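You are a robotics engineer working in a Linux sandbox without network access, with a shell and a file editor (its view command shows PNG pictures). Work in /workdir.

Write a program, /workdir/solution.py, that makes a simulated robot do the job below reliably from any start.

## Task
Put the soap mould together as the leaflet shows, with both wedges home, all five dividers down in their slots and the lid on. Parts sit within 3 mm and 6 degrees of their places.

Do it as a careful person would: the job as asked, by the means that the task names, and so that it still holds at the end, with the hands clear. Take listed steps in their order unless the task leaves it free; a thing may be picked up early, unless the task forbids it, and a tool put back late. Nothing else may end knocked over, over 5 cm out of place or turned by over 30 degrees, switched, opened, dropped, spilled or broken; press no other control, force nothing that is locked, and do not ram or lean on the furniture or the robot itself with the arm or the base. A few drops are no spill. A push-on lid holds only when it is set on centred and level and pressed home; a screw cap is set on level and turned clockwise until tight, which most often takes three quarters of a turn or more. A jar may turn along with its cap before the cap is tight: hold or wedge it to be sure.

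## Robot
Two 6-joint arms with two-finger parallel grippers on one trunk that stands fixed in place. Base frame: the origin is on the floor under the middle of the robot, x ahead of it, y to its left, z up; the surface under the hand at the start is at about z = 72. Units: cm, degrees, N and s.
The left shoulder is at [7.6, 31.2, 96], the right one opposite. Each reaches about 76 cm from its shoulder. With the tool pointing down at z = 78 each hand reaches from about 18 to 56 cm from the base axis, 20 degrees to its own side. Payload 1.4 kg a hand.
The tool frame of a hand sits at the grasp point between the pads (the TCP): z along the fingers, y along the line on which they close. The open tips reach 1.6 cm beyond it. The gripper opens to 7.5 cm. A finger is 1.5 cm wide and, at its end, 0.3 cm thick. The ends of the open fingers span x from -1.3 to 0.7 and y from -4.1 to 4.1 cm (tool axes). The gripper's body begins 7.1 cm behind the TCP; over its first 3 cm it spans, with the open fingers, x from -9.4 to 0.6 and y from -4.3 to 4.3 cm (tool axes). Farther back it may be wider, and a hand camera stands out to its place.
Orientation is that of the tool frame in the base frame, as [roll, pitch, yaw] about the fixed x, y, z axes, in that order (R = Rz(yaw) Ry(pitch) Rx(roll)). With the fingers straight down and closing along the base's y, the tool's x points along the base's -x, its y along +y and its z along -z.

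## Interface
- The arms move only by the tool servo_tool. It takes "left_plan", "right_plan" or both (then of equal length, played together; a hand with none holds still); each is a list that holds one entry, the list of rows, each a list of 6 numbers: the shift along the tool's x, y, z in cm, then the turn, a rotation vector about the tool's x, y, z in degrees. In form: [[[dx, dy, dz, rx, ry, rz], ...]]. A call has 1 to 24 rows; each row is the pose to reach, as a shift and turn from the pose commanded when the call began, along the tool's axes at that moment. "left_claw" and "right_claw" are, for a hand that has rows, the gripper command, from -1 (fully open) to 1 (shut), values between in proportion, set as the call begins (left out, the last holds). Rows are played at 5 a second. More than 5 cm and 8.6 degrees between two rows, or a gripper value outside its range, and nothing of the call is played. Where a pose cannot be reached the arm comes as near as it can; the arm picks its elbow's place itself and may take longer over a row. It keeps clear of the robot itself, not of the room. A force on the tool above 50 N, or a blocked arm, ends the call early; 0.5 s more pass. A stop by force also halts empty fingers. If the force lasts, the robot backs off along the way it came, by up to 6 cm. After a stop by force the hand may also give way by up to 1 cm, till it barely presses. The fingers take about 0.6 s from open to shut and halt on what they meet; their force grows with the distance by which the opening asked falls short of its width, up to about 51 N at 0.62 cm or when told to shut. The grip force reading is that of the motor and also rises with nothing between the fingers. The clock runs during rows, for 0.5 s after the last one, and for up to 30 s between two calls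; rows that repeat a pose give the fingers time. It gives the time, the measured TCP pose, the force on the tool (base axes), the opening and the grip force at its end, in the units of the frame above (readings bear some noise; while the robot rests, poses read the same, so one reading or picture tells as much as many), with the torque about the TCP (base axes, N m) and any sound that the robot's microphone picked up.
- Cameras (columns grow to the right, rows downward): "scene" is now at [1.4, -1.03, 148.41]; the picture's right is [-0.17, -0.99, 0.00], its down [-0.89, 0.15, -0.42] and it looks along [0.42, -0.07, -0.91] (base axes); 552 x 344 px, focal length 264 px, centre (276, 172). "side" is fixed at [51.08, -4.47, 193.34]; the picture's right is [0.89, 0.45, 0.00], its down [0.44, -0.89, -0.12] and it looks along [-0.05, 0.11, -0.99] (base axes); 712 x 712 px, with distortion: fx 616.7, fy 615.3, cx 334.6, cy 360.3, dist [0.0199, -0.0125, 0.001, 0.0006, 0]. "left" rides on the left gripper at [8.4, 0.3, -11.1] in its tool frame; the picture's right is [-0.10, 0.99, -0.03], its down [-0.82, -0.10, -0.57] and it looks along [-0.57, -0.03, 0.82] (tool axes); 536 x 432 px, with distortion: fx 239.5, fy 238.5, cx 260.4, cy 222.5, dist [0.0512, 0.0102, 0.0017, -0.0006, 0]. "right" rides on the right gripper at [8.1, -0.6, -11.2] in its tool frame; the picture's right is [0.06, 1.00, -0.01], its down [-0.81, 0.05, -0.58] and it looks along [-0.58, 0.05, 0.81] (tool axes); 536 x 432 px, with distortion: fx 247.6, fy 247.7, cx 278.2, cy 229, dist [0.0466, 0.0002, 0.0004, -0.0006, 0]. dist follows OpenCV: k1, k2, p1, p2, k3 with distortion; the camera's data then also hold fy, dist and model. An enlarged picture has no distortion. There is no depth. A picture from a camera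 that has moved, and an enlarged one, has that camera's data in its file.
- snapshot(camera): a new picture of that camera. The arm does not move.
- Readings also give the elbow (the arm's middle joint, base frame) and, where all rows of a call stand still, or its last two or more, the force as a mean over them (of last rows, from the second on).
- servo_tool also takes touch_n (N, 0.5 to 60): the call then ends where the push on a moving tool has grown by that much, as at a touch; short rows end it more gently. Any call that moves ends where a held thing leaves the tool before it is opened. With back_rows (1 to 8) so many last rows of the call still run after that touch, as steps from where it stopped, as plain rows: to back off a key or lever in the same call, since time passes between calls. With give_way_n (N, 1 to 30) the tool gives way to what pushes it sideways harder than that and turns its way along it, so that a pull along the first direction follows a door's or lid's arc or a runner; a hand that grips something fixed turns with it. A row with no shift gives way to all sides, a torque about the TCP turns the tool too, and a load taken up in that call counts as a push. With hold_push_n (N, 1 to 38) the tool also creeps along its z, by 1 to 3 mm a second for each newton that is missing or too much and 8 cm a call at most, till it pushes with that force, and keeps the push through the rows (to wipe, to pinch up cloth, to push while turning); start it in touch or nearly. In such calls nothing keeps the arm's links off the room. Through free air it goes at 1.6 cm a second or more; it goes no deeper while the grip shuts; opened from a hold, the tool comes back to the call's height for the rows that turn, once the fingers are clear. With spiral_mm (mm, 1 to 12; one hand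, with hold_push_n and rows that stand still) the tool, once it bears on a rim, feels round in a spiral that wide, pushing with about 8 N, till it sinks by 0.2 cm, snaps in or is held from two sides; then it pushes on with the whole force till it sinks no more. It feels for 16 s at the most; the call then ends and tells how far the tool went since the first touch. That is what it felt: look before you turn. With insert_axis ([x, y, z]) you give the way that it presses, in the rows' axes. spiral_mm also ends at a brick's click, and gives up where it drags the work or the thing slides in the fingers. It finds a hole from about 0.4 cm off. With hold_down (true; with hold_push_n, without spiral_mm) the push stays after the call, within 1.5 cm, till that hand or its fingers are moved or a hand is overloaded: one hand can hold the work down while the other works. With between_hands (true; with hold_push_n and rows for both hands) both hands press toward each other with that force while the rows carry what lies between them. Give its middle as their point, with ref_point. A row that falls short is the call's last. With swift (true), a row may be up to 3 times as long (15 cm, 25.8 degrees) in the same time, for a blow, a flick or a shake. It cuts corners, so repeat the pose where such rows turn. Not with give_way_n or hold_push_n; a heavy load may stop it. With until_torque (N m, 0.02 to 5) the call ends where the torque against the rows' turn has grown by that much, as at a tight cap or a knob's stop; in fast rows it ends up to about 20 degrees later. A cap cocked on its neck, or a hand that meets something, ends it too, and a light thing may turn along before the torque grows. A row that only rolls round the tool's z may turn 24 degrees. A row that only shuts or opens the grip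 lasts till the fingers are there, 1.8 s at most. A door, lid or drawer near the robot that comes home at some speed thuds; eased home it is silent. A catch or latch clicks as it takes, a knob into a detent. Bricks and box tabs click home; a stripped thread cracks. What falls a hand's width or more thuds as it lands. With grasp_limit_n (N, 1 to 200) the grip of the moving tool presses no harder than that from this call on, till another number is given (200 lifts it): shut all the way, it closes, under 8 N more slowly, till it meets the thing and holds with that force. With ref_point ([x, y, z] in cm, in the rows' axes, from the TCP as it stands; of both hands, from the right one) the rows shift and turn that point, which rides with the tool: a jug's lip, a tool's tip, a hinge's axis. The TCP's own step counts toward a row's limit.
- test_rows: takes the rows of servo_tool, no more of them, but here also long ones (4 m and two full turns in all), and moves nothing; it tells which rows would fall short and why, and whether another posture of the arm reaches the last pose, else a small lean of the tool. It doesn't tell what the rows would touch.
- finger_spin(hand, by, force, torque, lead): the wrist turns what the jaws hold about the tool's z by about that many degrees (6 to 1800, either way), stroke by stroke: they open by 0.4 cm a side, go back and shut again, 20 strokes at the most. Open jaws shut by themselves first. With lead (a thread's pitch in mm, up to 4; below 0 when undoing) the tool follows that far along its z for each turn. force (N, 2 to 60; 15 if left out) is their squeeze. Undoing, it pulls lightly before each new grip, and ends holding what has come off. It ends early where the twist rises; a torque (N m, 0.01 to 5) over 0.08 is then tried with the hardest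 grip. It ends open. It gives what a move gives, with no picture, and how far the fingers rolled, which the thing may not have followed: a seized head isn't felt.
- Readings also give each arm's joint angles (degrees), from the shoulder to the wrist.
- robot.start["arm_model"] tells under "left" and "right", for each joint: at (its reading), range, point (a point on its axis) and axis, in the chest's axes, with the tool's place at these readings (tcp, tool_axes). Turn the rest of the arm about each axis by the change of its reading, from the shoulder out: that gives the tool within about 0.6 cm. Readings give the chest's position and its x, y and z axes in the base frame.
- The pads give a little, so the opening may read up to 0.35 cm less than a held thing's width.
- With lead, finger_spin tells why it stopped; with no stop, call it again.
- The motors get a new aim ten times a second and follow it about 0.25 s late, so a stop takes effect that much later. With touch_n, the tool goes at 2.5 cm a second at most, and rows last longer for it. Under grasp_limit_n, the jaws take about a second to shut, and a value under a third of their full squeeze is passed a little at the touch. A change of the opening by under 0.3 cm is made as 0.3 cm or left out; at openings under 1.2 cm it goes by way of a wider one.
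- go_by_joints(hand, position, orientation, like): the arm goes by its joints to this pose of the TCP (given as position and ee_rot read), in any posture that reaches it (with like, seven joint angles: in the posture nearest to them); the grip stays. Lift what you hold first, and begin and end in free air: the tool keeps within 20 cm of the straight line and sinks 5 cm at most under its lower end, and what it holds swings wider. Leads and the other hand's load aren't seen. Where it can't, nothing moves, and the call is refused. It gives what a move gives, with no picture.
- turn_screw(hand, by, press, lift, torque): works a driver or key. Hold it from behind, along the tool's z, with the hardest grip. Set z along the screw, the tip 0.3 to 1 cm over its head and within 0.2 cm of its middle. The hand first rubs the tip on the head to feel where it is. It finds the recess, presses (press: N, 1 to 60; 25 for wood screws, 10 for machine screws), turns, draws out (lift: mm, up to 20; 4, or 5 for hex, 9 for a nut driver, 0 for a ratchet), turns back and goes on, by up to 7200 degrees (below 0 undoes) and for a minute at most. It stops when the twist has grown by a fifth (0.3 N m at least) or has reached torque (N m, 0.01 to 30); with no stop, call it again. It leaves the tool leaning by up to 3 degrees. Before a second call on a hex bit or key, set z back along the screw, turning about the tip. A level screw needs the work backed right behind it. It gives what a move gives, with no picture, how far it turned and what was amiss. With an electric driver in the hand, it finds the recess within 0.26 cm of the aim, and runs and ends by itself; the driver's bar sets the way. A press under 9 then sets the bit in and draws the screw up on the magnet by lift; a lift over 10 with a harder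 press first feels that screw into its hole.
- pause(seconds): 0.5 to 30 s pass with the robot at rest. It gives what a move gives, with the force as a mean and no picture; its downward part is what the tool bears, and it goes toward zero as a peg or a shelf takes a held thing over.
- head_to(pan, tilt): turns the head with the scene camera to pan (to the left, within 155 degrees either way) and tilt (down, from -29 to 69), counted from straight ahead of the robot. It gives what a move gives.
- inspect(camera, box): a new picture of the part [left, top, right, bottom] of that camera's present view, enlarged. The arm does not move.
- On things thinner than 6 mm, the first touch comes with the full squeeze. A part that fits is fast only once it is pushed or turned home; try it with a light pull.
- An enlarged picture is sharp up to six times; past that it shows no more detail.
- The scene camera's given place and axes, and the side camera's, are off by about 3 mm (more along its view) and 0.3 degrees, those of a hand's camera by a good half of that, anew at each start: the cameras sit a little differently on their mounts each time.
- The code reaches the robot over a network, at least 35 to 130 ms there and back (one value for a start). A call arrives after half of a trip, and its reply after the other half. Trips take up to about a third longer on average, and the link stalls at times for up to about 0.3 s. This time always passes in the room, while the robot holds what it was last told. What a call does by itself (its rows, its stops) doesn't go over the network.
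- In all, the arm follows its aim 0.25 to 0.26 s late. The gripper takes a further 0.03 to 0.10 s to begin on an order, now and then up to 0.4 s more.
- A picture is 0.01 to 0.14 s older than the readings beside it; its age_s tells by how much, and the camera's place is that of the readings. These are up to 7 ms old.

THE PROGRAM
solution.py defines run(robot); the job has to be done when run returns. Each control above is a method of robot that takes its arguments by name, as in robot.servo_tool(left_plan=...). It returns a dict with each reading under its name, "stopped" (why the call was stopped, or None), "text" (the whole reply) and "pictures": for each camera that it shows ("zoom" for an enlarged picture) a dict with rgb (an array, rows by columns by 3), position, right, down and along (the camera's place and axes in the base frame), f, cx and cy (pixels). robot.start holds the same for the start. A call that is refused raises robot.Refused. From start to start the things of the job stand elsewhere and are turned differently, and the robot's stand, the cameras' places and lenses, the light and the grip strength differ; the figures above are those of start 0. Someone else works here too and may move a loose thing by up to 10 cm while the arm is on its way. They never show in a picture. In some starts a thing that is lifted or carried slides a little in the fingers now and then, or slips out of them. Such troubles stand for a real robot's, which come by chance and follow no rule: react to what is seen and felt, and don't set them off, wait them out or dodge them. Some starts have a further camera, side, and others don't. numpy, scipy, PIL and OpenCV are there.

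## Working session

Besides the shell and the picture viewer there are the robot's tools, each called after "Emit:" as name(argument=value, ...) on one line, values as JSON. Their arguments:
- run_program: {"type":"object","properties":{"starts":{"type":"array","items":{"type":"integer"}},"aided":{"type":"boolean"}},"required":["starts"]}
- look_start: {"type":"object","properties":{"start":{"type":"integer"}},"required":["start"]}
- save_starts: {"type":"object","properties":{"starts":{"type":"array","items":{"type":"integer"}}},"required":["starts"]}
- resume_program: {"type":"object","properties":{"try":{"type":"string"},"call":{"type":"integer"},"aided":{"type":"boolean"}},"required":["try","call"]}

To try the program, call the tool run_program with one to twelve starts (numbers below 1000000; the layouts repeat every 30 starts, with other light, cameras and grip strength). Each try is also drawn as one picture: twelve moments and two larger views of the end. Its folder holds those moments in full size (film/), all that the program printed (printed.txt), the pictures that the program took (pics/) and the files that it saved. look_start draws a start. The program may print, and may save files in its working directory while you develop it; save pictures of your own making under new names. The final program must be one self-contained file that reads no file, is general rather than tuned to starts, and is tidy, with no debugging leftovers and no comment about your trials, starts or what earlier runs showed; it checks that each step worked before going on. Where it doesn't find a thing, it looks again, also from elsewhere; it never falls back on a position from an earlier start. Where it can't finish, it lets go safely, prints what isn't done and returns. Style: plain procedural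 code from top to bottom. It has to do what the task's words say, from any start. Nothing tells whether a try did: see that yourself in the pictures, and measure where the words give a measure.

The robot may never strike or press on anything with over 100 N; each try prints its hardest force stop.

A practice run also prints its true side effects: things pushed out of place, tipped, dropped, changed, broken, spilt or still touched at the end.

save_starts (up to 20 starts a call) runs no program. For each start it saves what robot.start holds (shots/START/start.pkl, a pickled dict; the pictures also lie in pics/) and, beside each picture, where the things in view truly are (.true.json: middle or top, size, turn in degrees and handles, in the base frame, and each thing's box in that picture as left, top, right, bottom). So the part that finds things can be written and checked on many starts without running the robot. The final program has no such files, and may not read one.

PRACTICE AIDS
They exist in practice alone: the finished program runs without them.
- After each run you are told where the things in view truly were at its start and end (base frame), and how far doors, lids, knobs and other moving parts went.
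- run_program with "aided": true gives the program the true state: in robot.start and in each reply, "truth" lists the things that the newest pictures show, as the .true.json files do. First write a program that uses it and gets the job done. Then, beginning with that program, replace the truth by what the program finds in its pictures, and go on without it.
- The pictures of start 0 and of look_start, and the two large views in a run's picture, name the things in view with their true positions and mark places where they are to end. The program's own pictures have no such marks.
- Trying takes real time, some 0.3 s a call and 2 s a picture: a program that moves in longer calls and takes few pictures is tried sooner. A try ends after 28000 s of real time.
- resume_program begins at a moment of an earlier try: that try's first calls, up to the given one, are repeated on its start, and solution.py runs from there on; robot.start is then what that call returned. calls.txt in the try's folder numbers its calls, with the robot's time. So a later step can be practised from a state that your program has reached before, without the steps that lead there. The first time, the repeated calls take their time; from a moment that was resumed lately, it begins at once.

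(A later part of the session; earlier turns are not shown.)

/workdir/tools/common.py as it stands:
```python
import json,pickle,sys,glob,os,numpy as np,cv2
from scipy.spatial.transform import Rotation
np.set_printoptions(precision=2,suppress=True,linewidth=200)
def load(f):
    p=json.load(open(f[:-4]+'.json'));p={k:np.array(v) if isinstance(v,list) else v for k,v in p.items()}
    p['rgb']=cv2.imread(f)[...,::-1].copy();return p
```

View /workdir/tmp/a.png

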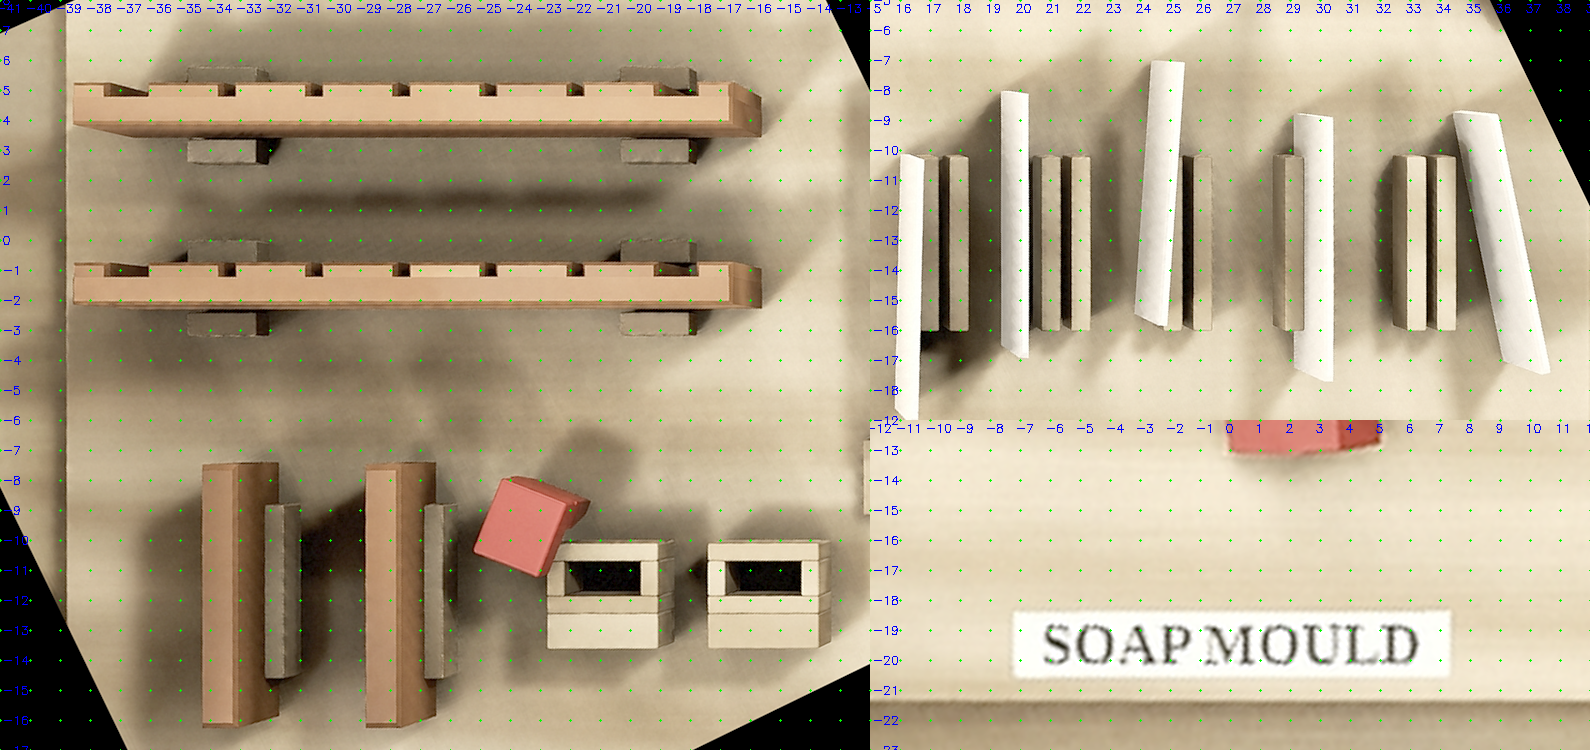

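```bash
cd /workdir; cat > tools/ba.py <<'E'
from common import *
from scipy.spatial import ConvexHull
from scipy.ndimage import gaussian_filter1d, maximum_filter1d
import itertools
inv=np.linalg.inv
def rot(v): return Rotation.from_rotvec(v,degrees=True).as_matrix()
def rotvec(R): return Rotation.from_matrix(R).as_rotvec(degrees=True)
def pose(R=np.eye(3),p=(0,0,0)):
    T=np.eye(4);T[:3,:3]=R;T[:3,3]=p;return T
def app(T,P): return P@T[:3,:3].T+T[:3,3]
def box(x,y,z): return np.array(list(itertools.product(x,y,z)),float)
D0=dict(sx=11.57,sy=8.2,sz=1.45,fx=10.7,f0=-3.77,f1=3.9,fz=2.62,g1=5.33,g2=7.6,p0=4.55,p1=8.0,pz=4.5,n0=-6.33,n1=-5.2,e1=6.45,q0=4.35,q1=8.25,qv0=-7.95,qv1=-6.18,c0=5.03,c1=7.57,cv=-5.25,qz=4.5,
 bz=.8,b0=11.6,b1=12.33,b2=6.5,b3=8.95,b4=9.9,b5=8.22,
 ru=-26.5,rd=7.2,rw=1.15,rv1=4.4,rv2=-1.4,rg=.78,rt=1.53,rz=1.2,
 eu1=-32.8,eu2=-27.5,ev=-11.5,ew=2.9,eg=.65,et=1.25,ez=2.0,
 hu1=-20.8,hu2=-15.5,hw=1.85,hv0=-13.4,hv1=-9.95,hz=3.0,hp=1.27,hp0=-11.7,hp1=-10.55,
 du=17.3,dd=4.08,dv=-12.95,dw=2.9,dg=.2,dt=.78,dz=2.0,Bx=39.55,B0=-21.25,B1=9.65,Bz=1.1,lx=7.25,l0=-20.4,l1=-18.2,
 SL=10.6,ST=.68,SH=3.07,Sd=.26,Sp=2.75,Sw=.25,Se0=8.32,Se1=9.67,Scx=.15,Scy=.15,Sci=.1,Sch=1.0,
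 EL=4.3,ET=.58,EH=2.52,Ecx=.15,Ecy=.12,Ech=1.,DL=4.3,DT=.15,DH=2.52,Dcx=.1,Dcy=.05,Dch=1.,
 Wx=1.16,Wy=1.3,WH=2.25,Wh=.75,Wt=.35,Wm=-.5,Wb=1.1,Wf=.55,Wbx=1.1,
 LX=11.3,LY=5.9,Lz0=.6,Lz1=1.6,Lk=1.3,LH=3.95)
def fixture(d):
    g=type('D',(),d);P=[box((-g.sx,g.sx),(-g.sy,g.sy),(0,g.sz)),box((-g.fx,g.fx),(g.f0,g.f1),(g.sz,g.fz)),box((-g.fx,g.fx),(g.g1,g.g2),(g.sz,g.fz)),box((-g.q0,g.q0),(g.n0,g.n1),(g.sz,g.fz))]
    for s in(-1,1):
        Q=[box((g.fx,g.sx),(g.n0,g.e1),(g.sz,g.fz)),box((g.p0,g.p1),(g.g1,g.g2),(g.fz,g.pz)),box((g.q1,g.fx),(g.n0,g.n1),(g.sz,g.fz)),box((g.q0,g.q1),(g.qv0,g.qv1),(g.sz,g.qz)),box((g.q0,g.c0),(g.qv1,g.cv),(g.sz,g.qz)),box((g.c1,g.q1),(g.qv1,g.cv),(g.sz,g.qz))]
        for t in(-1,1): Q+=[box((g.b0,g.b1),(t*g.b2,t*g.b3),(0,g.bz)),box((g.b4,g.b0),(t*g.b5,t*g.b3),(0,g.bz))]
        P+=[q*[s,1,1] for q in Q]
        for v in(g.rv1,g.rv2):
            for t in(-1,1): P.append(box((-g.rw,g.rw),(s*g.rg,s*g.rt),(0,g.rz))+[g.ru+t*g.rd,v,0])
        for u in(g.eu1,g.eu2): P.append(box((s*g.eg,s*g.et),(-g.ew,g.ew),(0,g.ez))+[u,g.ev,0])
        for i in range(5): P.append(box((s*g.dg,s*g.dt),(-g.dw,g.dw),(0,g.dz))+[g.du+i*g.dd,g.dv,0])
    for u in(g.hu1,g.hu2):
        P+=[box(x,y,(0,g.hz))+[u,0,0] for x,y in(((-g.hw,g.hw),(g.hv0,g.hp0)),((-g.hw,g.hw),(g.hp1,g.hv1)),((-g.hw,-g.hp),(g.hp0,g.hp1)),((g.hp,g.hw),(g.hp0,g.hp1)))]
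    P+=[box((-g.Bx,g.Bx),(g.B0,g.B1),(-g.Bz,0)),box((-g.lx,g.lx),(g.l0,g.l1),(-.2,.03))]
    return P
def loft(*secs): return np.vstack([box(x,y,(z,)) for x,y,z in secs])
def plate(L,T,H,cx,cy,ch): return loft(((cx-L,L-cx),(cy-T,T-cy),-H),((-L,L),(-T,T),ch-H),((-L,L),(-T,T),H-ch),((cx-L,L-cx),(cy-T,T-cy),H))
def side(d):
    g=type('D',(),d);H=g.SH
    def pc(x,xe,y,ye): return loft((xe,ye,-H),(x,y,g.Sch-H),(x,y,H-g.Sch),(xe,ye,H))
    P=[pc((-g.SL,g.SL),(g.Scx-g.SL,g.SL-g.Scx),(-g.ST,g.Sd),(g.Scy-g.ST,g.Sd))]
    for s in(-1,1):
        for a,b,c in((g.Sw,g.Sp-g.Sw,0),(g.Sp+g.Sw,2*g.Sp-g.Sw,0),(2*g.Sp+g.Sw,g.Se0,0),(g.Se1,g.SL,g.Scx)):
            P.append(pc((s*a,s*b),(s*a,s*(b-c)),(g.Sd,g.ST),(g.Sd,g.ST-g.Sci)))
    return P
def wedge(d):
    g=type('D',(),d);x=(-g.Wx,g.Wx)
    return [box(x,(-g.Wy,g.Wy),(g.Wh,g.WH)),loft((x,(g.Wt,g.Wy),g.Wh),(x,(g.Wt,g.Wy),g.Wm),((-g.Wbx,g.Wbx),(g.Wf,g.Wb),-g.WH))]
def lid(d):
    g=type('D',(),d);a=np.arange(16)*np.pi/8
    return [box((-g.LX,g.LX),(-g.LY,g.LY),(g.Lz0,g.Lz1)),np.array([[g.Lk*np.cos(t),g.Lk*np.sin(t),z] for t in a for z in(g.Lz1,g.LH)])]
SH={'fix':fixture,'slotted side':side,'wedge':wedge,'mould lid':lid,'end board':lambda d:[plate(*[d['E'+k] for k in('L','T','H','cx','cy','ch')])],'divider':lambda d:[plate(*[d['D'+k] for k in('L','T','H','cx','cy','ch')])]}
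def solid(pieces,step=.35):
    planes=[];E=[];o=0
    for V in pieces:
        eq=np.unique(ConvexHull(V).equations.round(6)+0.,axis=0);planes.append(eq)
        on=np.abs(V@eq[:,:3].T+eq[:,3])<1e-3
        for a,b in itertools.combinations(range(len(eq)),2):
            i=np.flatnonzero(on[:,a]&on[:,b])
            if len(i)==2:
                n=max(1,int(np.linalg.norm(V[i[0]]-V[i[1]])/step))
                E+=[(i[0]+o,i[1]+o,(k+.5)/n,*eq[a,:3],*eq[b,:3]) for k in range(n)]
        o+=len(V)
    E=np.array(E);V=np.vstack(pieces);F=max(map(len,planes));PL=np.array([np.vstack([p]+[p[:1]]*(F-len(p))) for p in planes])
    i,j,t=E[:,0].astype(int),E[:,1].astype(int),E[:,2:3];P=V[i]*(1-t)+V[j]*t;n1,n2=E[:,3:6],E[:,6:9]
    def ins(Q): return ((np.einsum('nk,pfk->npf',Q,PL[...,:3])+PL[...,3]).max(2)<0).any(1)
    c=(n1*n2).sum(1,keepdims=True);s=np.sqrt(1-c*c);a=(n1-c*n2)/s;b=(n2-c*n1)/s
    q1,q2,q3=ins(P+.01*(n1-b)),ins(P+.01*(n2-a)),ins(P+.01*(n1+n2))
    keep=(q1.astype(int)+q2+q3)%2==0
    return dict(i=i[keep],j=j[keep],t=t[keep],n1=n1[keep],n2=n2[keep],PL=PL)
def hidden(P,eye,PL):
    a=np.einsum('nk,pfk->npf',P,PL[...,:3])+PL[...,3]+.004;b=PL[...,:3]@eye+PL[...,3]+.004
    d=b-a;t=-a/np.where(np.abs(d)<1e-9,1e-9,d)
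    lo=np.where(d<0,t,0).max(2);hi=np.where(d>=0,t,1).min(2)
    return (np.maximum(lo,0)<np.minimum(hi,1)).any(1)
def view(f):
    p=load(f);im=p['rgb']
    if 'dist' in p:
        K=np.array([[p['f'],0,p['cx']],[0,p['fy'],p['cy']],[0,0,1]]);K2=K.copy();K2[1,1]=p['f'];im=cv2.undistort(im,K,p['dist'],None,K2)
    R=np.c_[p['right'],p['down'],p['along']];R=Rotation.from_matrix(R).as_matrix()
    return dict(name=f,rgb=im,g=np.log(cv2.GaussianBlur(im.astype(np.float32),(0,0),.8)+20),f=p['f'],c=np.array([p['cx'],p['cy']])-.5,C0=pose(R,p['position']))
def proj(v,C,P):
    X=(P-C[:3,3])@C[:3,:3];return X[:,:2]/np.maximum(X[:,2:],1e-3)*v['f']+v['c']
def profiles(v,uv,n,R):
    d=np.arange(-R-1,R+2);t=np.c_[-n[:,1],n[:,0]];acc=0
    for k in(-2,-1,0,1,2):
        q=(uv[:,None]+d[None,:,None]*n[:,None]+k*t[:,None]).astype(np.float32)
        acc=acc+cv2.remap(v['g'],q[...,0],q[...,1],cv2.INTER_LINEAR,borderMode=cv2.BORDER_REPLICATE)/5
    lin=np.exp(acc)
    return np.linalg.norm(acc[:,2:]-acc[:,:-2],axis=2),np.linalg.norm(lin[:,2:]-lin[:,:-2],axis=2)
def verts(d,kind,sc): return np.vstack(SH[kind](d))*sc
def samples(v,C,objs,sol,d,sc,hand=None):
    out=[]
    for k,(kind,T) in enumerate(objs):
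        s=sol[kind];V=app(T,verts(d,kind,sc));P=V[s['i']]*(1-s['t'])+V[s['j']]*s['t'];e=V[s['j']]-V[s['i']];e/=np.linalg.norm(e,axis=1,keepdims=True)
        uv=proj(v,C,P);H,W=v['rgb'].shape[:2];ray=C[:3,3]-P;ray/=np.linalg.norm(ray,axis=1,keepdims=True)
        f1=(s['n1']@T[:3,:3].T*ray).sum(1);f2=(s['n2']@T[:3,:3].T*ray).sum(1);sharp=(s['n1']*s['n2']).sum(1)<.85
        m=np.flatnonzero((uv>4).all(1)&(uv<[W-5,H-5]).all(1)&(sharp|(f1*f2<0))&(np.abs((e*ray).sum(1))<.97))
        for kk,T2 in objs:
            I=inv(T2);m=m[~hidden(app(I,P[m])/sc,app(I,C[:3,3])/sc,sol[kk]['PL'])]
        if hand is not None:
            I=hand@inv(C);m=m[~hidden(app(I,P[m]),hand[:3,3],HAND['PL'])]
        t=proj(v,C,P[m]+.01*e[m])-uv[m];t/=np.linalg.norm(t,axis=1,keepdims=True)
        out.append((k,m,P[m],uv[m],np.c_[-t[:,1],t[:,0]]))
    return out
HAND=solid([loft(((-1,1),(s*3.3,s*4.5),2),((-9,1),(s*3.3,s*6.8),-6)) for s in(-1,1)]+[box((-10,1.2),(-7,7),(-9,-5.5))])
def twist(x,c): 
    R=rot(x[3:]);return pose(R,c-R@c+x[:3])
def search(v,C,objs,sol,d,sc,hand,sig,c,R=40,seed=0):
    S=samples(v,C,objs,sol,d,sc,hand);P,uv,n=[np.vstack([s[i] for s in S]) for i in(2,3,4)]
    G,_=profiles(v,uv,n,R);G=np.minimum(G/.25,1)
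    J=np.stack([((proj(v,twist(e*.01,c)@C,P)-uv)*n).sum(1)*100 for e in np.eye(6)],1)
    rng=np.random.default_rng(seed);mu=np.zeros(6);L=np.diag(sig);k=rng.permutation(len(P))[:700];G=G[k];J=J[k]
    for w in(R/8,R/10,R/13,R/16,R/20,R/30,R/40,R/40):
        Gs=gaussian_filter1d(G,max(w,.6),axis=1);Gs=Gs-gaussian_filter1d(G,max(w,.6)*3,axis=1)*.8
        X=mu+rng.normal(size=(3000,6))@L.T;ix=np.clip(np.rint(X@J.T+R),0,2*R).astype(int)
        s=Gs[np.arange(len(J)),ix].sum(1);B=X[np.argsort(-s)[:60]];mu=B.mean(0);L=np.linalg.cholesky(np.cov(B.T)*1.2)
    return twist(mu,c)@C
def peaks(v,uv,n,R):
    G,Lg=profiles(v,uv,n,R);a,b,c=Lg[:,:-2],Lg[:,1:-1],Lg[:,2:];d=np.arange(-R+1,R)
    sc=np.where((b>=a)&(b>c),np.minimum(G[:,1:-1]/.25,1)*np.exp(-.5*(d/(R*.5))**2),0);k=sc.argmax(1);r=np.arange(len(k))
    a,b,c=a[r,k],b[r,k],c[r,k];w=np.clip((G[r,k+1]-.05)/.15,0,1)*(sc[r,k]>0)
    return d[k]+.5*(a-c)/np.minimum(a-2*b+c,-1e-6)*(w>0),w
def overlay(v,C,objs,sol,d,sc,hand=None,z=2):
    im=cv2.resize((255*(v['rgb']/255.)**.7).astype(np.uint8),None,fx=z,fy=z,interpolation=cv2.INTER_CUBIC)
    for k,m,P,uv,n in samples(v,C,objs,sol,d,sc,hand):
        for p in uv: cv2.circle(im,tuple(np.rint(((p+.5)*z-.5)*16).astype(int).tolist()),12,(0,255,0) if k==0 else(0,120,255),-1,cv2.LINE_AA,4)
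    return im[...,::-1]
E
cat > tools/ba_init.py <<'E'
from ba import *
sol={k:solid(f(D0)) for k,f in SH.items()};runs={}
for st in(0,1,10):
    R=f'runs/004_start{st}/';L=pickle.load(open(R+'log.pkl','rb'));tr=L[0][2]['truth']
    b=[t for t in tr if t['name']=='mould base'][0];bo=[t for t in tr if t['name']=='mould board'][0];sd=[t for t in tr if t['name']=='slotted side'][0]
    W=pose(rot([0,0,b['yaw']]),[*b['centre'][:2],b['foot_top_z'][0]]);k=bo['size'][0]/79.1;sc=np.array([k,k,sd['size'][2]/6.13])
    objs=[('fix',np.eye(4))]
    for t in tr:
        nm=t['name']
        if nm in SH and (t['tilt']==0 or nm=='wedge'):
            T=pose(rot([0,0,t['yaw']+{'slotted side':180,'end board':90,'divider':90}.get(nm,0)]),t['centre'])
            if nm=='mould lid':T[2,3]=t['foot_top_z'][0]
            if t['tilt']==90: continue
            if t['tilt']: T=T@pose(rot([t['tilt'],0,0]))
            objs.append((nm,inv(W)@T))
    views=[];pl=[(n,kw,r) for n,kw,r in L[1:] if r['pictures']];fs=sorted(glob.glob(R+'pics/*.png'))[4:];assert len(pl)==len(fs),(len(pl),len(fs))
    last=None;it=iter(fs);err={}
    for n,kw,r in L[1:]:
        if 'left_position' in r:last=r
        if not r['pictures']:continue
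        f=next(it)
        if f in fs[-16:]:continue
        v=view(f);cam=kw['camera'];C=inv(W)@v['C0'];hand=None
        if cam in('left','right'):
            T=pose(Rotation.from_euler('xyz',last[cam+'_ee_rot'],degrees=True).as_matrix(),last[cam+'_position']);hand=inv(T)@v['C0'];v['T']=T;v['q']=last[cam+'_joint angles']
            if n=='snapshot':
                best=None
                for C in (C,C@err.get(cam,np.eye(4))):
                    c=(inv(W)@T)[:3,3]
                    for RR,s in((40,1),(20,.3),(8,.1)): C=search(v,C,objs,sol,D0,sc,hand,np.array([.7,.7,.7,3,3,3])*s,c,RR)
                    S=samples(v,C,objs,sol,D0,sc,hand);e,w=peaks(v,np.vstack([s[3] for s in S]),np.vstack([s[4] for s in S]),4);q=np.mean(w*(np.abs(e)<1.2))
                    if best is None or q>best[0]:best=(q,C)
                C=best[1];err[cam]=inv(inv(W)@v['C0'])@C;E=hand@err[cam]@inv(hand)
                print(st,f[-13:],round(best[0],2),T[:3,:3]@E[:3,3],rotvec(E[:3,:3]),np.array(v['q']).round())
            else: C=C@err[cam]
        else:
            if cam not in err:
                for RR,s in((20,1),(8,.3)): C=search(v,C,objs,sol,D0,sc,None,np.array([.3,.3,.3,.3,.3,.3])*s,C[:3,3],RR)
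                err[cam]=inv(inv(W)@v['C0'])@C
            else: C=C@err[cam]
        views.append({**{k:x for k,x in v.items() if k not in('rgb','g')},'C':C,'hand':hand,'cam':cam,'kind':n})
    runs[st]=dict(W=W,sc=sc,objs=objs,views=views)
pickle.dump((D0,runs),open('tmp/ba0.pkl','wb'))
E
time python3 tools/ba_init.py
```

```text
0 /023_left.png 0.72 [ 0.29  0.68 -0.37] [3.79 1.14 1.07] [  49.   43.    0.   71.   48.  106. -107.]
0 /025_left.png 0.68 [ 0.07  0.58 -0.91] [ 3.98  0.12 -0.8 ] [  26.   35.    0.   89.   29.   76. -106.]
0 /027_left.png 0.72 [ 0.01  0.79 -0.8 ] [ 2.51  2.48 -0.7 ] [ 28.  31.   0.  98.  16.  71. -80.]
0 /030_left.png 0.73 [ 0.03  0.43 -0.67] [ 2.44  2.69 -0.73] [ 25.  34.   0.  89.  25.  75. -66.]
0 /032_left.png 0.79 [-0.18  0.48 -0.54] [ 1.05  3.4  -0.44] [ 23.  46.   0.  68.  37.  74. -47.]
0 /034_left.png 0.8 [-0.14  0.8  -0.35] [-1.3   2.63  0.8 ] [ 39.  54.   0.  54.  51. 102. -17.]
0 /037_left.png 0.68 [-0.22  0.6  -0.79] [-1.87  2.65  0.36] [32. 35.  0. 89. 19. 90. -2.]
0 /039_left.png 0.71 [ 0.09  0.9  -0.31] [-2.7   1.75  1.04] [ 39.  52.   0.  48.  60. 107.  22.]
0 /041_left.png 0.69 [ 0.04  0.93 -0.23] [-3.02  0.25  1.44] [ 41.  60.   0.  40.  65. 116.  43.]
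0 /044_left.png 0.67 [-0.07  0.67 -0.77] [-3.22  0.13  0.76] [32. 33.  0. 94. 22. 96. 56.]
0 /046_left.png 0.75 [-0.07  0.64 -0.64] [-3.14 -1.36  1.14] [ 36.  47.   0.  60.  48. 106.  79.]
0 /048_left.png 0.71 [-0.27  0.36 -0.83] [-2.86 -2.39 -0.14] [22. 54.  0. 55. 49. 82. 89.]
0 /051_left.png 0.78 [-0.04  0.61 -0.45] [-2.05 -3.15  0.03] [ 26.  50.   0.  60.  60.  91. 112.]
0 /055_left.png 0.74 [-0.13  0.18 -0.25] [3.73 0.82 0.43] [ 15.  62.   0.  39.  74.  98. -96.]
0 /060_left.png 0.64 [-0.1  -0.02 -0.29] [-2.08  2.16  1.29] [ 14.  44.   0.  72.  39. 111.  18.]
0 /065_left.png 0.66 [-0.14  0.03 -0.46] [-3.05 -0.86  1.27] [  9.  42.   0.  75.  45. 110.  86.]
0 /070_left.png 0.79 [-0.02  0.11 -0.2 ] [ 3.38  1.71 -0.63] [  6.  40.   0.  77.  53.  77. -84.]
0 /075_left.png 0.61 [-0.37  0.16 -0.02] [-1.38  3.04  0.73] [10. 60.  0. 37. 74. 99.  2.]
0 /080_left.png 0.7 [-0.15  0.02  0.02] [-2.55 -1.82  1.11] [ 11.  55.   0.  46.  79. 111.  94.]
0 /085_left.png 0.68 [-0.11 -0.01  0.02] [-3.33  0.04  0.7 ] [ -1.  15.   0. 112.  40. 101.  72.]
0 /090_left.png 0.65 [-0.16  0.02 -0.07] [-3.35  0.54  0.06] [  1.  23.   0. 100.  47.  92.  56.]
0 /095_left.png 0.78 [ 0.2   1.03 -0.21] [ 1.21  3.83 -0.53] [ 41.  57.   0.  46.  68.  81. -52.]
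0 /100_left.png 0.71 [ 0.16  1.02 -0.28] [-3.2  -0.77  0.81] [ 44.  52.   0.  56.  62. 106.  62.]
0 /106_left.png 0.78 [ 0.08  0.18 -0.02] [ 3.34  1.62 -0.7 ] [  9.  30.   0.  90.  56.  75. -90.]
0 /111_left.png 0.75 [-0.16  0.26 -0.18] [-2.12  2.23  0.64] [ 12.  24.   0. 104.  32.  97.  22.]
0 /115_left.png 0.67 [-0.05 -0.18 -0.04] [-3.34 -1.12 -0.44] [-6. 40.  0. 82. 61. 75. 74.]
0 122_right.png 0.83 [-0.24 -0.37  0.68] [-1.94  1.76  0.28] [ 15.  34.   0.  98.  17.  69. 105.]
0 124_right.png 0.78 [ 0.11 -0.28  0.4 ] [-1.77  1.17  0.15] [ 8. 63.  0. 48. 61. 50. 75.]
0 126_right.png 0.79 [ 0.11 -0.12  0.21] [-2.64  0.4   0.91] [17. 49.  0. 61. 58. 76. 63.]
0 128_right.png 0.68 [-0.14  0.28  0.22] [-1.85 -0.25  1.35] [28. 56.  0. 46. 53. 91. 52.]
0 131_right.png 0.69 [-0.35  0.29  0.25] [-1.81 -0.75  1.48] [ 37.  40.   0.  82.  28. 103.  37.]
0 133_right.png 0.75 [-0.54  0.38  0.12] [-1.53 -1.49  1.44] [ 36.  40.   0.  77.  33. 100.  18.]
0 135_right.png 0.7 [-0.65  0.14  0.48] [-0.81 -1.77  0.86] [29. 32.  0. 99.  8. 87. -6.]
0 137_right.png 0.77 [-0.41  0.17  0.27] [-0.34 -2.14  0.29] [ 23.  48.   0.  58.  55.  72. -30.]
0 140_right.png 0.77 [-0.66 -0.05  0.54] [ 0.37 -1.85 -0.14] [ 16.  34.   0.  99.  16.  54. -49.]
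0 142_right.png 0.83 [-0.26 -0.03 -0.09] [ 0.09 -1.98  1.62] [ 38.  40.   0.  82.  29. 107. -63.]
0 144_right.png 0.75 [-0.4  -0.37  0.3 ] [ 1.97 -1.71  0.36] [ 17.  43.   0.  75.  37.  61. -93.]
0 146_right.png 0.83 [-0.31 -0.2   0.14] [ 1.8  -0.83  1.  ] [  28.   43.    0.   72.   46.   76. -106.]
0 149_right.png 0.75 [-0.47 -0.27 -0.21] [ 1.7  -0.6   1.96] [  48.   43.    0.   85.   31.  117. -114.]
1 /022_left.png 0.68 [ 1.07  0.95 -0.8 ] [4.02 0.42 4.9 ] [ 50.  26.   0. 117.  13. 111. -96.]
1 /024_left.png 0.67 [ 0.77  0.84 -0.67] [4.5  0.67 2.83] [ 35.  34.   0.  94.  34.  82. -86.]
1 /026_left.png 0.76 [ 0.67  0.87 -0.48] [4.25 1.85 3.18] [ 32.  52.   0.  62.  57.  86. -69.]
1 /029_left.png 0.73 [ 0.96  1.29 -0.71] [3.44 3.52 3.85] [ 38.  38.   0.  90.  32.  97. -45.]
1 /031_left.png 0.78 [ 0.59  1.3  -0.6 ] [1.55 4.06 4.21] [ 36.  32.   0. 103.  21.  96. -27.]
1 /033_left.png 0.76 [ 0.85  1.84 -0.32] [-1.02  4.05  4.8 ] [ 50.  42.   0.  78.  46. 109.   6.]
1 /036_left.png 0.59 [ 0.29  1.24 -1.14] [-0.98  4.12  2.97] [ 27.  29.   0. 112.  10.  84.   6.]
1 /038_left.png 0.63 [ 0.28  1.58 -0.55] [-2.75  3.47  3.38] [35. 44.  0. 78. 44. 92. 33.]
1 /040_left.png 0.68 [-0.59  1.62 -0.28] [-3.11  1.89  2.75] [30. 62.  0. 45. 71. 84. 48.]
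1 /043_left.png 0.69 [-0.5   1.65 -0.15] [-4.04  0.99  2.6 ] [30. 64.  0. 44. 75. 90. 69.]
1 /045_left.png 0.68 [-0.31  0.47 -0.72] [-3.61  0.4   1.82] [15. 48.  0. 83. 38. 67. 75.]
1 /047_left.png 0.75 [ 0.11  0.66 -0.71] [-4.3  -0.57  0.81] [ 20.  42.   0.  92.  37.  63. 100.]
1 /050_left.png 0.77 [ 0.21 -0.13 -0.47] [-3.94 -1.46  0.44] [  9.  54.   0.  68.  56.  54. 107.]
1 /054_left.png 0.62 [0.53 0.27 0.09] [3.12 1.97 3.88] [ 13.  48.   0.  75.  61.  96. -60.]
1 /059_left.png 0.63 [-0.3  -0.02  0.18] [-1.92  2.47  2.79] [-2. 50.  0. 70. 65. 83. 28.]
1 /064_left.png 0.62 [-0.29 -0.65 -0.92] [-3.47 -1.79  2.87] [ -3.  17.   0. 130.  16.  83. 113.]
1 /069_left.png 0.7 [ 0.44 -0.29 -0.13] [ 3.3  -0.11  1.93] [ -5.  32.   0. 101.  52.  67. -96.]
1 /074_left.png 0.67 [-0.23  0.48 -0.06] [-2.34  3.63  3.84] [ 12.  23.   0. 112.  39.  99.  31.]
1 /079_left.png 0.62 [-0.2  -0.7   0.15] [-3.55  0.63  2.3 ] [-11.  32.   0. 108.  46.  72.  76.]
1 /084_left.png 0.72 [-0.42 -0.06 -0.36] [-3.6  -0.87  3.9 ] [  8.   3.   0. 140.  38. 101.  98.]
1 /089_left.png 0.73 [-0.28  0.01 -0.56] [-4.29 -0.93  3.48] [  8.   2.   0. 144.  30.  90.  99.]
1 /094_left.png 0.61 [0.63 0.81 0.04] [2.99 2.77 2.89] [ 29.  32.   0. 103.  45.  94. -62.]
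1 /099_left.png 0.67 [0.17 0.72 0.29] [-2.33  3.26  3.18] [17. 41.  0. 90. 57. 88. 29.]
1 110_right.png 0.88 [-0.32 -0.2   0.36] [-1.54 -0.01 -2.24] [ 11.  45.   0.  94.  24.  52. 108.]
1 112_right.png 0.84 [-0.12  0.06  0.15] [-1.39 -0.65 -1.57] [24. 47.  0. 77. 47. 68. 98.]
1 114_right.png 0.8 [-0.03 -0.15  0.16] [-1.35 -0.41 -1.26] [31. 40.  0. 86. 35. 88. 83.]
1 116_right.png 0.76 [-0.38 -0.03  0.35] [-1.32 -1.58 -2.36] [ 18.  25.   0. 121.   1.  73.  55.]
1 119_right.png 0.7 [-0.05 -0.24 -0.01] [-1.54 -1.84 -2.08] [34. 63.  0. 44. 56. 89. 46.]
1 121_right.png 0.68 [0.04 0.04 0.34] [-0.13 -1.42 -1.74] [ 34.  34.   0. 103.  16.  95.  24.]
1 123_right.png 0.74 [-0.03  0.21  0.21] [ 0.53 -1.5  -1.96] [ 31.  33.   0. 101.  21.  76.   6.]
1 125_right.png 0.74 [ 0.27  0.25 -0.07] [ 1.05 -1.23 -2.44] [ 17.  66.   0.  40.  74.  54. -31.]
1 128_right.png 0.79 [0.22 0.17 0.11] [ 1.33 -0.87 -1.83] [ 27.  44.   0.  82.  41.  66. -38.]
1 130_right.png 0.77 [0.03 0.25 0.47] [ 1.46 -0.51 -2.28] [ 16.  29.   0. 108.  26.  58. -68.]
1 132_right.png 0.8 [-0.03  0.43  0.27] [ 1.6   0.09 -1.12] [ 38.  36.   0.  94.  37.  92. -70.]
1 134_right.png 0.81 [ 0.09  0.55 -0.07] [ 1.64  0.28 -1.  ] [ 38.  57.   0.  52.  72.  88. -90.]
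1 137_right.png 0.71 [-0.    0.52 -0.08] [ 1.35  0.83 -1.14] [  41.   63.    0.   44.   75.   88. -106.]
1 139_right.png 0.66 [-0.45  0.34 -0.34] [ 0.67  1.1  -0.64] [  56.   45.    0.   83.   47.  116. -113.]
10 /022_left.png 0.73 [ 0.87  1.32 -0.82] [ 3.22 -1.18  0.54] [ 51.  13.   0. 124.  18. 109. -98.]
10 /024_left.png 0.8 [ 0.35  1.16 -0.75] [ 2.96 -0.27 -1.08] [ 35.  24.   0.  98.  40.  81. -90.]
10 /026_left.png 0.71 [ 0.08  0.95 -0.66] [ 2.13  0.19 -2.1 ] [ 22.  38.   0.  85.  42.  59. -78.]
10 /029_left.png 0.77 [ 0.23  1.43 -0.87] [ 2.43  1.66 -1.62] [ 32.  34.   0.  90.  35.  72. -50.]
10 /031_left.png 0.7 [-0.12  1.14 -0.92] [ 1.35  2.19 -1.08] [ 28.  19.   0. 116.  11.  75. -33.]
10 /033_left.png 0.78 [-0.08  1.24 -0.34] [ 0.7   3.   -1.22] [ 30.  46.   0.  60.  64.  85. -15.]
10 /036_left.png 0.64 [-0.06  1.09 -1.12] [-0.47  3.02 -0.76] [ 30.   9.   0. 132.   1.  82.   8.]
10 /038_left.png 0.67 [-0.18  1.2  -0.8 ] [-1.38  2.67 -0.38] [34. 27.  0. 94. 35. 94. 29.]
10 /040_left.png 0.61 [-0.31  1.01 -0.79] [-1.94  2.48 -0.21] [ 31.  23.   0. 107.  27.  93.  45.]
10 /042_left.png 0.69 [-0.23  0.98 -0.51] [-3.01  1.71 -0.77] [31. 58.  0. 42. 74. 89. 66.]
10 /045_left.png 0.77 [ 0.21  1.11 -1.01] [-3.3  -0.48  1.15] [ 51.  53.   0.  56.  70. 127. 106.]
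10 /047_left.png 0.75 [-0.1   0.4  -0.81] [-3.15 -0.49 -1.07] [ 23.  18.   0. 118.  14.  80. 100.]
10 /049_left.png 0.8 [ 0.18  0.27 -0.23] [-2.54 -0.87 -2.41] [ 16.  37.   0.  94.  38.  61. 114.]
10 /053_left.png 0.77 [ 0.19  0.61 -0.58] [ 3.72 -0.77 -0.39] [ 13.  18.   0. 114.  35.  95. -86.]
10 /058_left.png 0.72 [-0.21  0.02  0.15] [-0.6   3.18 -0.73] [ 2. 45.  0. 68. 69. 91. 21.]
10 /063_left.png 0.73 [ 0.36 -0.15  0.17] [-2.74  1.26 -1.69] [-12.  37.   0.  85.  63.  74.  88.]
10 /068_left.png 0.69 [ 0.34  0.95 -0.44] [3.51 0.62 0.59] [ 28.   8.   0. 131.  26. 112. -65.]
10 /073_left.png 0.67 [-0.17 -0.01  0.3 ] [-0.66  2.68 -1.06] [ 1. 35.  0. 88. 61. 88. 25.]
10 /078_left.png 0.69 [ 0.33 -0.37  0.39] [-2.49  1.48 -1.64] [-10.  36.   0.  86.  69.  77.  75.]
10 /083_left.png 0.67 [-0.31 -0.29 -0.22] [-3.41 -0.67  0.03] [ 16.  -8.   0. 140.  45. 113. 102.]
10 /088_left.png 0.74 [-0.33 -0.1   0.11] [-2.66  1.55 -0.38] [ 10.   9.   0. 121.  55.  98.  87.]
10 /093_left.png 0.73 [ 0.22  1.13 -0.17] [ 3.17  1.54 -1.16] [ 28.  25.   0. 103.  50.  87. -55.]
10 /101_left.png 0.7 [-0.1   0.13  0.37] [-0.33  2.46 -1.26] [ 7. 37.  0. 86. 66. 85. 15.]
10 108_right.png 0.78 [-0.2   0.11 -0.67] [-1.69 -2.41 -0.06] [ 14.  40.   0.  92.  40.  52. 111.]
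10 111_right.png 0.75 [ 0.06 -0.18  0.13] [-3.28 -1.82  1.35] [ 35.  25.   0.  98.  43. 100. 109.]
10 113_right.png 0.75 [ 0.15 -0.08  0.34] [-2.98 -2.78  1.14] [ 40.  24.   0. 105.  27. 106.  92.]
10 115_right.png 0.72 [ 0.22  0.26 -0.04] [-0.84 -3.99  0.85] [25. 60.  0. 41. 72. 90. 60.]
10 117_right.png 0.73 [0.32 0.34 0.51] [ 0.54 -3.07  1.05] [ 32.  28.   0. 103.  14.  92.  47.]
10 120_right.png 0.71 [0.25 0.6  0.01] [ 1.93 -2.49  0.33] [22. 41.  0. 76. 45. 73. 20.]
10 122_right.png 0.68 [-0.06  0.81  0.48] [ 1.76 -3.14  1.82] [ 54.  41.   0.  75.  45. 117.  24.]
10 124_right.png 0.82 [0.02 0.72 0.54] [ 2.23 -1.11  0.25] [ 22.  29.   0. 108.   2.  62. -12.]
10 127_right.png 0.8 [0.11 0.8  0.18] [2.52 0.6  0.39] [ 24.  48.   0.  70.  37.  58. -33.]
10 129_right.png 0.77 [-0.24  0.78  0.48] [ 2.42  1.03 -0.2 ] [ 23.  23.   0. 103.  25.  64. -56.]
10 131_right.png 0.78 [-0.3   0.8   0.43] [2.57 0.61 1.51] [ 49.  27.   0. 102.  23. 103. -59.]
10 133_right.png 0.81 [-0.49  0.63  0.35] [2.6  1.49 1.68] [ 53.  26.   0. 107.  24. 110. -76.]
10 136_right.png 0.8 [-0.73  0.58  0.49] [1.87 2.27 1.23] [ 52.   7.   0. 135.   2. 102. -96.]
10 138_right.png 0.73 [-0.74  0.34  0.28] [1.23 3.22 1.7 ] [  60.   20.    0.  120.   15.  110. -110.]
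real	2m8.895s
user	3m58.274s
sys	0m5.607s
```

```bash
cd /workdir; export OMP_NUM_THREADS=1 OPENBLAS_NUM_THREADS=1; cat > tools/ba_run.py <<'E'
from ba import *
d,runs=pickle.load(open(sys.argv[1],'rb'));d={**D0,**d}
keys=list(d);nd=len(keys)
for it,R in enumerate(map(int,sys.argv[3].split(','))):
    sol={k:solid(f(d),.25) for k,f in SH.items()}
    V0={k:np.vstack(f(d)) for k,f in SH.items()}
    dV={k:np.stack([(np.vstack(f({**d,p:d[p]+.01}))-V0[k])*100 for p in keys],-1) for k,f in SH.items()}
    N=nd;idx={}
    for st,r in runs.items():
        idx[st,'s']=N;N+=1
        for k in range(len(r['objs'])): idx[st,'o',k]=N;N+=6
        for k in range(len(r['views'])): idx[st,'v',k]=N;N+=6
    H=np.zeros((N,N));g=np.zeros(N);tot=[]
    for st,r in runs.items():
        sc=r['sc']
        for vi,v0 in enumerate(r['views']):
            v=view(v0['name']);C=v0['C']
            for k,m,P,uv,n in samples(v,C,r['objs'],sol,d,sc,v0['hand']):
                if len(m)<3: continue
                kind,T=r['objs'][k];s=sol[kind];e,w=peaks(v,uv,n,R);w=w/(1+(e/max(.6,R/6))**2);tot.append(np.c_[e,w])
                A=np.stack([((proj(v,C,P+.001*x)-uv)*n).sum(1)*1000 for x in np.eye(3)],1);Al=A@T[:3,:3]
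                t=s['t'][m];Jd=np.einsum('nk,nkp->np',Al*sc,dV[kind][s['i'][m]]*(1-t[...,None])+dV[kind][s['j'][m]]*t[...,None])
                Js=Al[:,2:]*app(inv(T),P)[:,2:]/sc[2]
                J=np.c_[Jd,Js,A,np.cross(P-T[:3,3],A)*np.pi/180,-A,-np.cross(P-C[:3,3],A)*np.pi/180]
                ii=np.r_[np.arange(nd),idx[st,'s'],idx[st,'o',k]+np.arange(6),idx[st,'v',vi]+np.arange(6)]
                H[np.ix_(ii,ii)]+=J.T@(J*w[:,None]);g[ii]+=J.T@(w*e)
    dm=np.ones(N)*1.;dm[:nd]=30;dm[keys.index('Bx')]=1e9
    for st,r in runs.items():
        dm[idx[st,'o',0]:][:6]=1e10
        for k,(kind,T) in enumerate(r['objs']):
            if kind!='wedge': dm[idx[st,'o',k]+3:][:2]=1e10
    x=np.linalg.solve(H+np.diag(dm),g)
    for i,p in enumerate(keys): d[p]+=float(np.clip(x[i],-.2,.2))
    for p in('Scx','Scy','Sci','Ecx','Ecy','Dcx','Dcy'): d[p]=max(d[p],.02)
    for st,r in runs.items():
        r['sc'][2]+=x[idx[st,'s']]*(st!=0)
        r['objs']=[(kind,twist(x[idx[st,'o',k]:][:6],T[:3,3])@T) for k,(kind,T) in enumerate(r['objs'])]
        for k,v in enumerate(r['views']): v['C']=twist(x[idx[st,'v',k]:][:6],v['C'][:3,3])@v['C']
    tot=np.vstack(tot);print(it,R,len(tot),tot[:,1].mean(),np.sqrt((tot[:,0]**2*tot[:,1]).sum()/tot[:,1].sum()),flush=True)
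print({k:round(x,3) for k,x in d.items()})
for st,r in runs.items():
    print(st,r['sc'].round(3).tolist())
    for kind,T in r['objs'][1:]: print('  ',kind,T[:3,3]/r['sc'],rotvec(T[:3,:3]))
pickle.dump((d,runs),open(sys.argv[2],'wb'))
E
cat > tools/ba_show.py <<'E'
from ba import *
d,runs=pickle.load(open(sys.argv[1],'rb'));sol={k:solid(f(d),.2) for k,f in SH.items()};ims=[]
for a in sys.argv[3:]:
    st,nm=a.split(':');r=runs[int(st)];v0=[v for v in r['views'] if '/'+nm in v['name'][-15:]][0]
    im=overlay(view(v0['name']),v0['C'],r['objs'],sol,d,r['sc'],v0['hand'],1.5);o=np.zeros((650,804,3),np.uint8);im=im[:650,:804];o[:im.shape[0],:im.shape[1]]=im;ims.append(o)
cv2.imwrite(sys.argv[2],np.vstack([np.hstack(ims[i:i+2]) for i in range(0,len(ims),2)]))
E
time python3 tools/ba_run.py tmp/ba0.pkl tmp/ba1.pkl 12,12,10,8,8,6,6,5,4,4; python3 tools/ba_show.py tmp/ba1.pkl tmp/a.png 0:091 0:101 0:061 0:011
```

```text
0 12 330970 0.7480519359656808 1.077210774877003
1 12 332816 0.8095319861167889 0.8801986510498546
2 10 333741 0.7711718599181675 0.8282488838943801
3 8 334501 0.7127634781209802 0.7754196295887666
4 8 333066 0.7015526179069955 0.7965473399069323
5 6 332112 0.638385565265751 0.6784619476931627
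6 6 335401 0.6337672904016248 0.6786892078494108
7 5 333368 0.5943551861926799 0.5988016671637171
8 4 321460 0.5493142245371753 0.5088262871822848
9 4 331962 0.5405027868949328 0.5132964454490192
{'sx': 11.613, 'sy': 8.199, 'sz': 0.939, 'fx': 10.733, 'f0': -3.818, 'f1': 3.848, 'fz': 1.666, 'g1': 5.283, 'g2': 7.541, 'p0': 4.58, 'p1': 8.024, 'pz': 2.864, 'n0': -6.371, 'n1': -5.265, 'e1': 6.375, 'q0': 4.381, 'q1': 8.218, 'qv0': -8.022, 'qv1': -6.265, 'c0': 5.056, 'c1': 7.534, 'cv': -5.284, 'qz': 2.864, 'bz': 0.409, 'b0': 11.749, 'b1': 12.458, 'b2': 6.607, 'b3': 9.076, 'b4': 10.004, 'b5': 8.36, 'ru': -26.6, 'rd': 7.247, 'rw': 1.143, 'rv1': 4.342, 'rv2': -1.459, 'rg': 0.839, 'rt': 1.587, 'rz': 0.94, 'eu1': -32.881, 'eu2': -27.552, 'ev': -11.609, 'ew': 2.879, 'eg': 0.626, 'et': 1.25, 'ez': 1.285, 'hu1': -20.796, 'hu2': -15.487, 'hw': 1.823, 'hv0': -13.443, 'hv1': -9.982, 'hz': 1.903, 'hp': 1.262, 'hp0': -11.722, 'hp1': -10.555, 'du': 17.395, 'dd': 4.06, 'dv': -13.059, 'dw': 2.868, 'dg': 0.179, 'dt': 0.805, 'dz': 1.332, 'Bx': 39.55, 'B0': -21.199, 'B1': 9.597, 'Bz': 0.824, 'lx': 7.266, 'l0': -20.444, 'l1': -18.281, 'SL': 10.643, 'ST': 0.663, 'SH': 1.972, 'Sd': 0.199, 'Sp': 2.792, 'Sw': 0.212, 'Se0': 8.213, 'Se1': 9.483, 'Scx': 0.1, 'Scy': 0.056, 'Sci': 0.098, 'Sch': 0.223, 'EL': 4.293, 'ET': 0.577, 'EH': 1.634, 'Ecx': 0.193, 'Ecy': 0.089, 'Ech': 0.198, 'DL': 4.358, 'DT': 0.026, 'DH': 2.002, 'Dcx': 0.065, 'Dcy': 0.053, 'Dch': 1.041, 'Wx': 1.148, 'Wy': 1.283, 'WH': 1.735, 'Wh': 0.645, 'Wt': 0.312, 'Wm': 0.087, 'Wb': 1.171, 'Wf': 0.597, 'Wbx': 1.017, 'LX': 11.325, 'LY': 5.868, 'Lz0': 0.91, 'Lz1': 1.806, 'Lk': 1.275, 'LH': 3.341}
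0 [1.0, 1.0, 0.995]
   slotted side [-26.59   4.34   2.7 ] [-0.   -0.    0.02]
   slotted side [-26.59  -1.43   3.  ] [-0.   -0.    0.05]
   end board [-32.9  -11.6    2.38] [ -0.     0.   -90.09]
   end board [-27.53 -11.61   2.68] [ -0.    -0.   -89.91]
   divider [ 16.11 -14.45   2.6 ] [ -0.     0.   -90.68]
   divider [ 19.65 -12.32   2.69] [ -0.     0.   -89.79]
   divider [ 24.38 -11.27   2.73] [ -0.     0.   -92.64]
   divider [ 29.53 -13.08   2.88] [ -0.     0.   -89.85]
   divider [ 35.69 -12.91   3.  ] [ -0.   -0.  -78.3]
   wedge [  2.09 -11.76   0.5 ] [42.27 46.23 86.11]
   wedge [-23.13  -9.37   2.36] [  1.4   -1.   -21.83]
   mould lid [34.33  6.98 -0.98] [  0.    -0.   -51.24]
1 [1.0, 1.0, 1.602]
   slotted side [-26.6    4.34   1.99] [-0.   -0.    0.02]
   slotted side [-26.6   -1.45   1.98] [-0.   -0.    0.02]
   end board [-32.88 -11.62   1.6 ] [  0.     0.   -90.04]
   end board [-27.56 -11.62   1.61] [  0.    -0.   -89.98]
   divider [ 15.84 -13.07   1.34] [ -0.     0.   -86.37]
   divider [ 21.48 -13.08   1.16] [ -0.     0.   -90.06]
   divider [ 27.37 -13.9    1.33] [ -0.     0.   -96.82]
   divider [ 29.6  -13.07   1.37] [ -0.     0.   -90.18]
   divider [ 33.61 -13.05   1.18] [ -0.     0.   -90.15]
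10 [0.982, 0.982, 1.609]
   slotted side [-26.59   4.34   1.98] [ 0.   -0.    0.04]
   slotted side [-26.59  -1.46   1.98] [-0.   -0.    0.02]
   end board [-32.87 -11.61   1.61] [ -0.     0.   -89.99]
   end board [-27.55 -11.62   1.61] [  0.    -0.   -89.97]
   divider [ 14.78 -13.49   1.25] [ -0.     0.   -89.91]
   divider [ 21.53 -13.06   1.29] [ -0.     0.   -89.78]
   divider [ 24.25 -14.     1.1 ] [ -0.     0.   -89.55]
   divider [ 27.8  -14.68   1.18] [ -0.     0.   -92.41]
   divider [ 33.64 -13.07   1.32] [ -0.    0.  -89.5]
   mould lid [32.58  0.88 -0.91] [ -0.    -0.   171.76]
real	2m47.263s
user	2m43.732s
sys	0m5.145s
```

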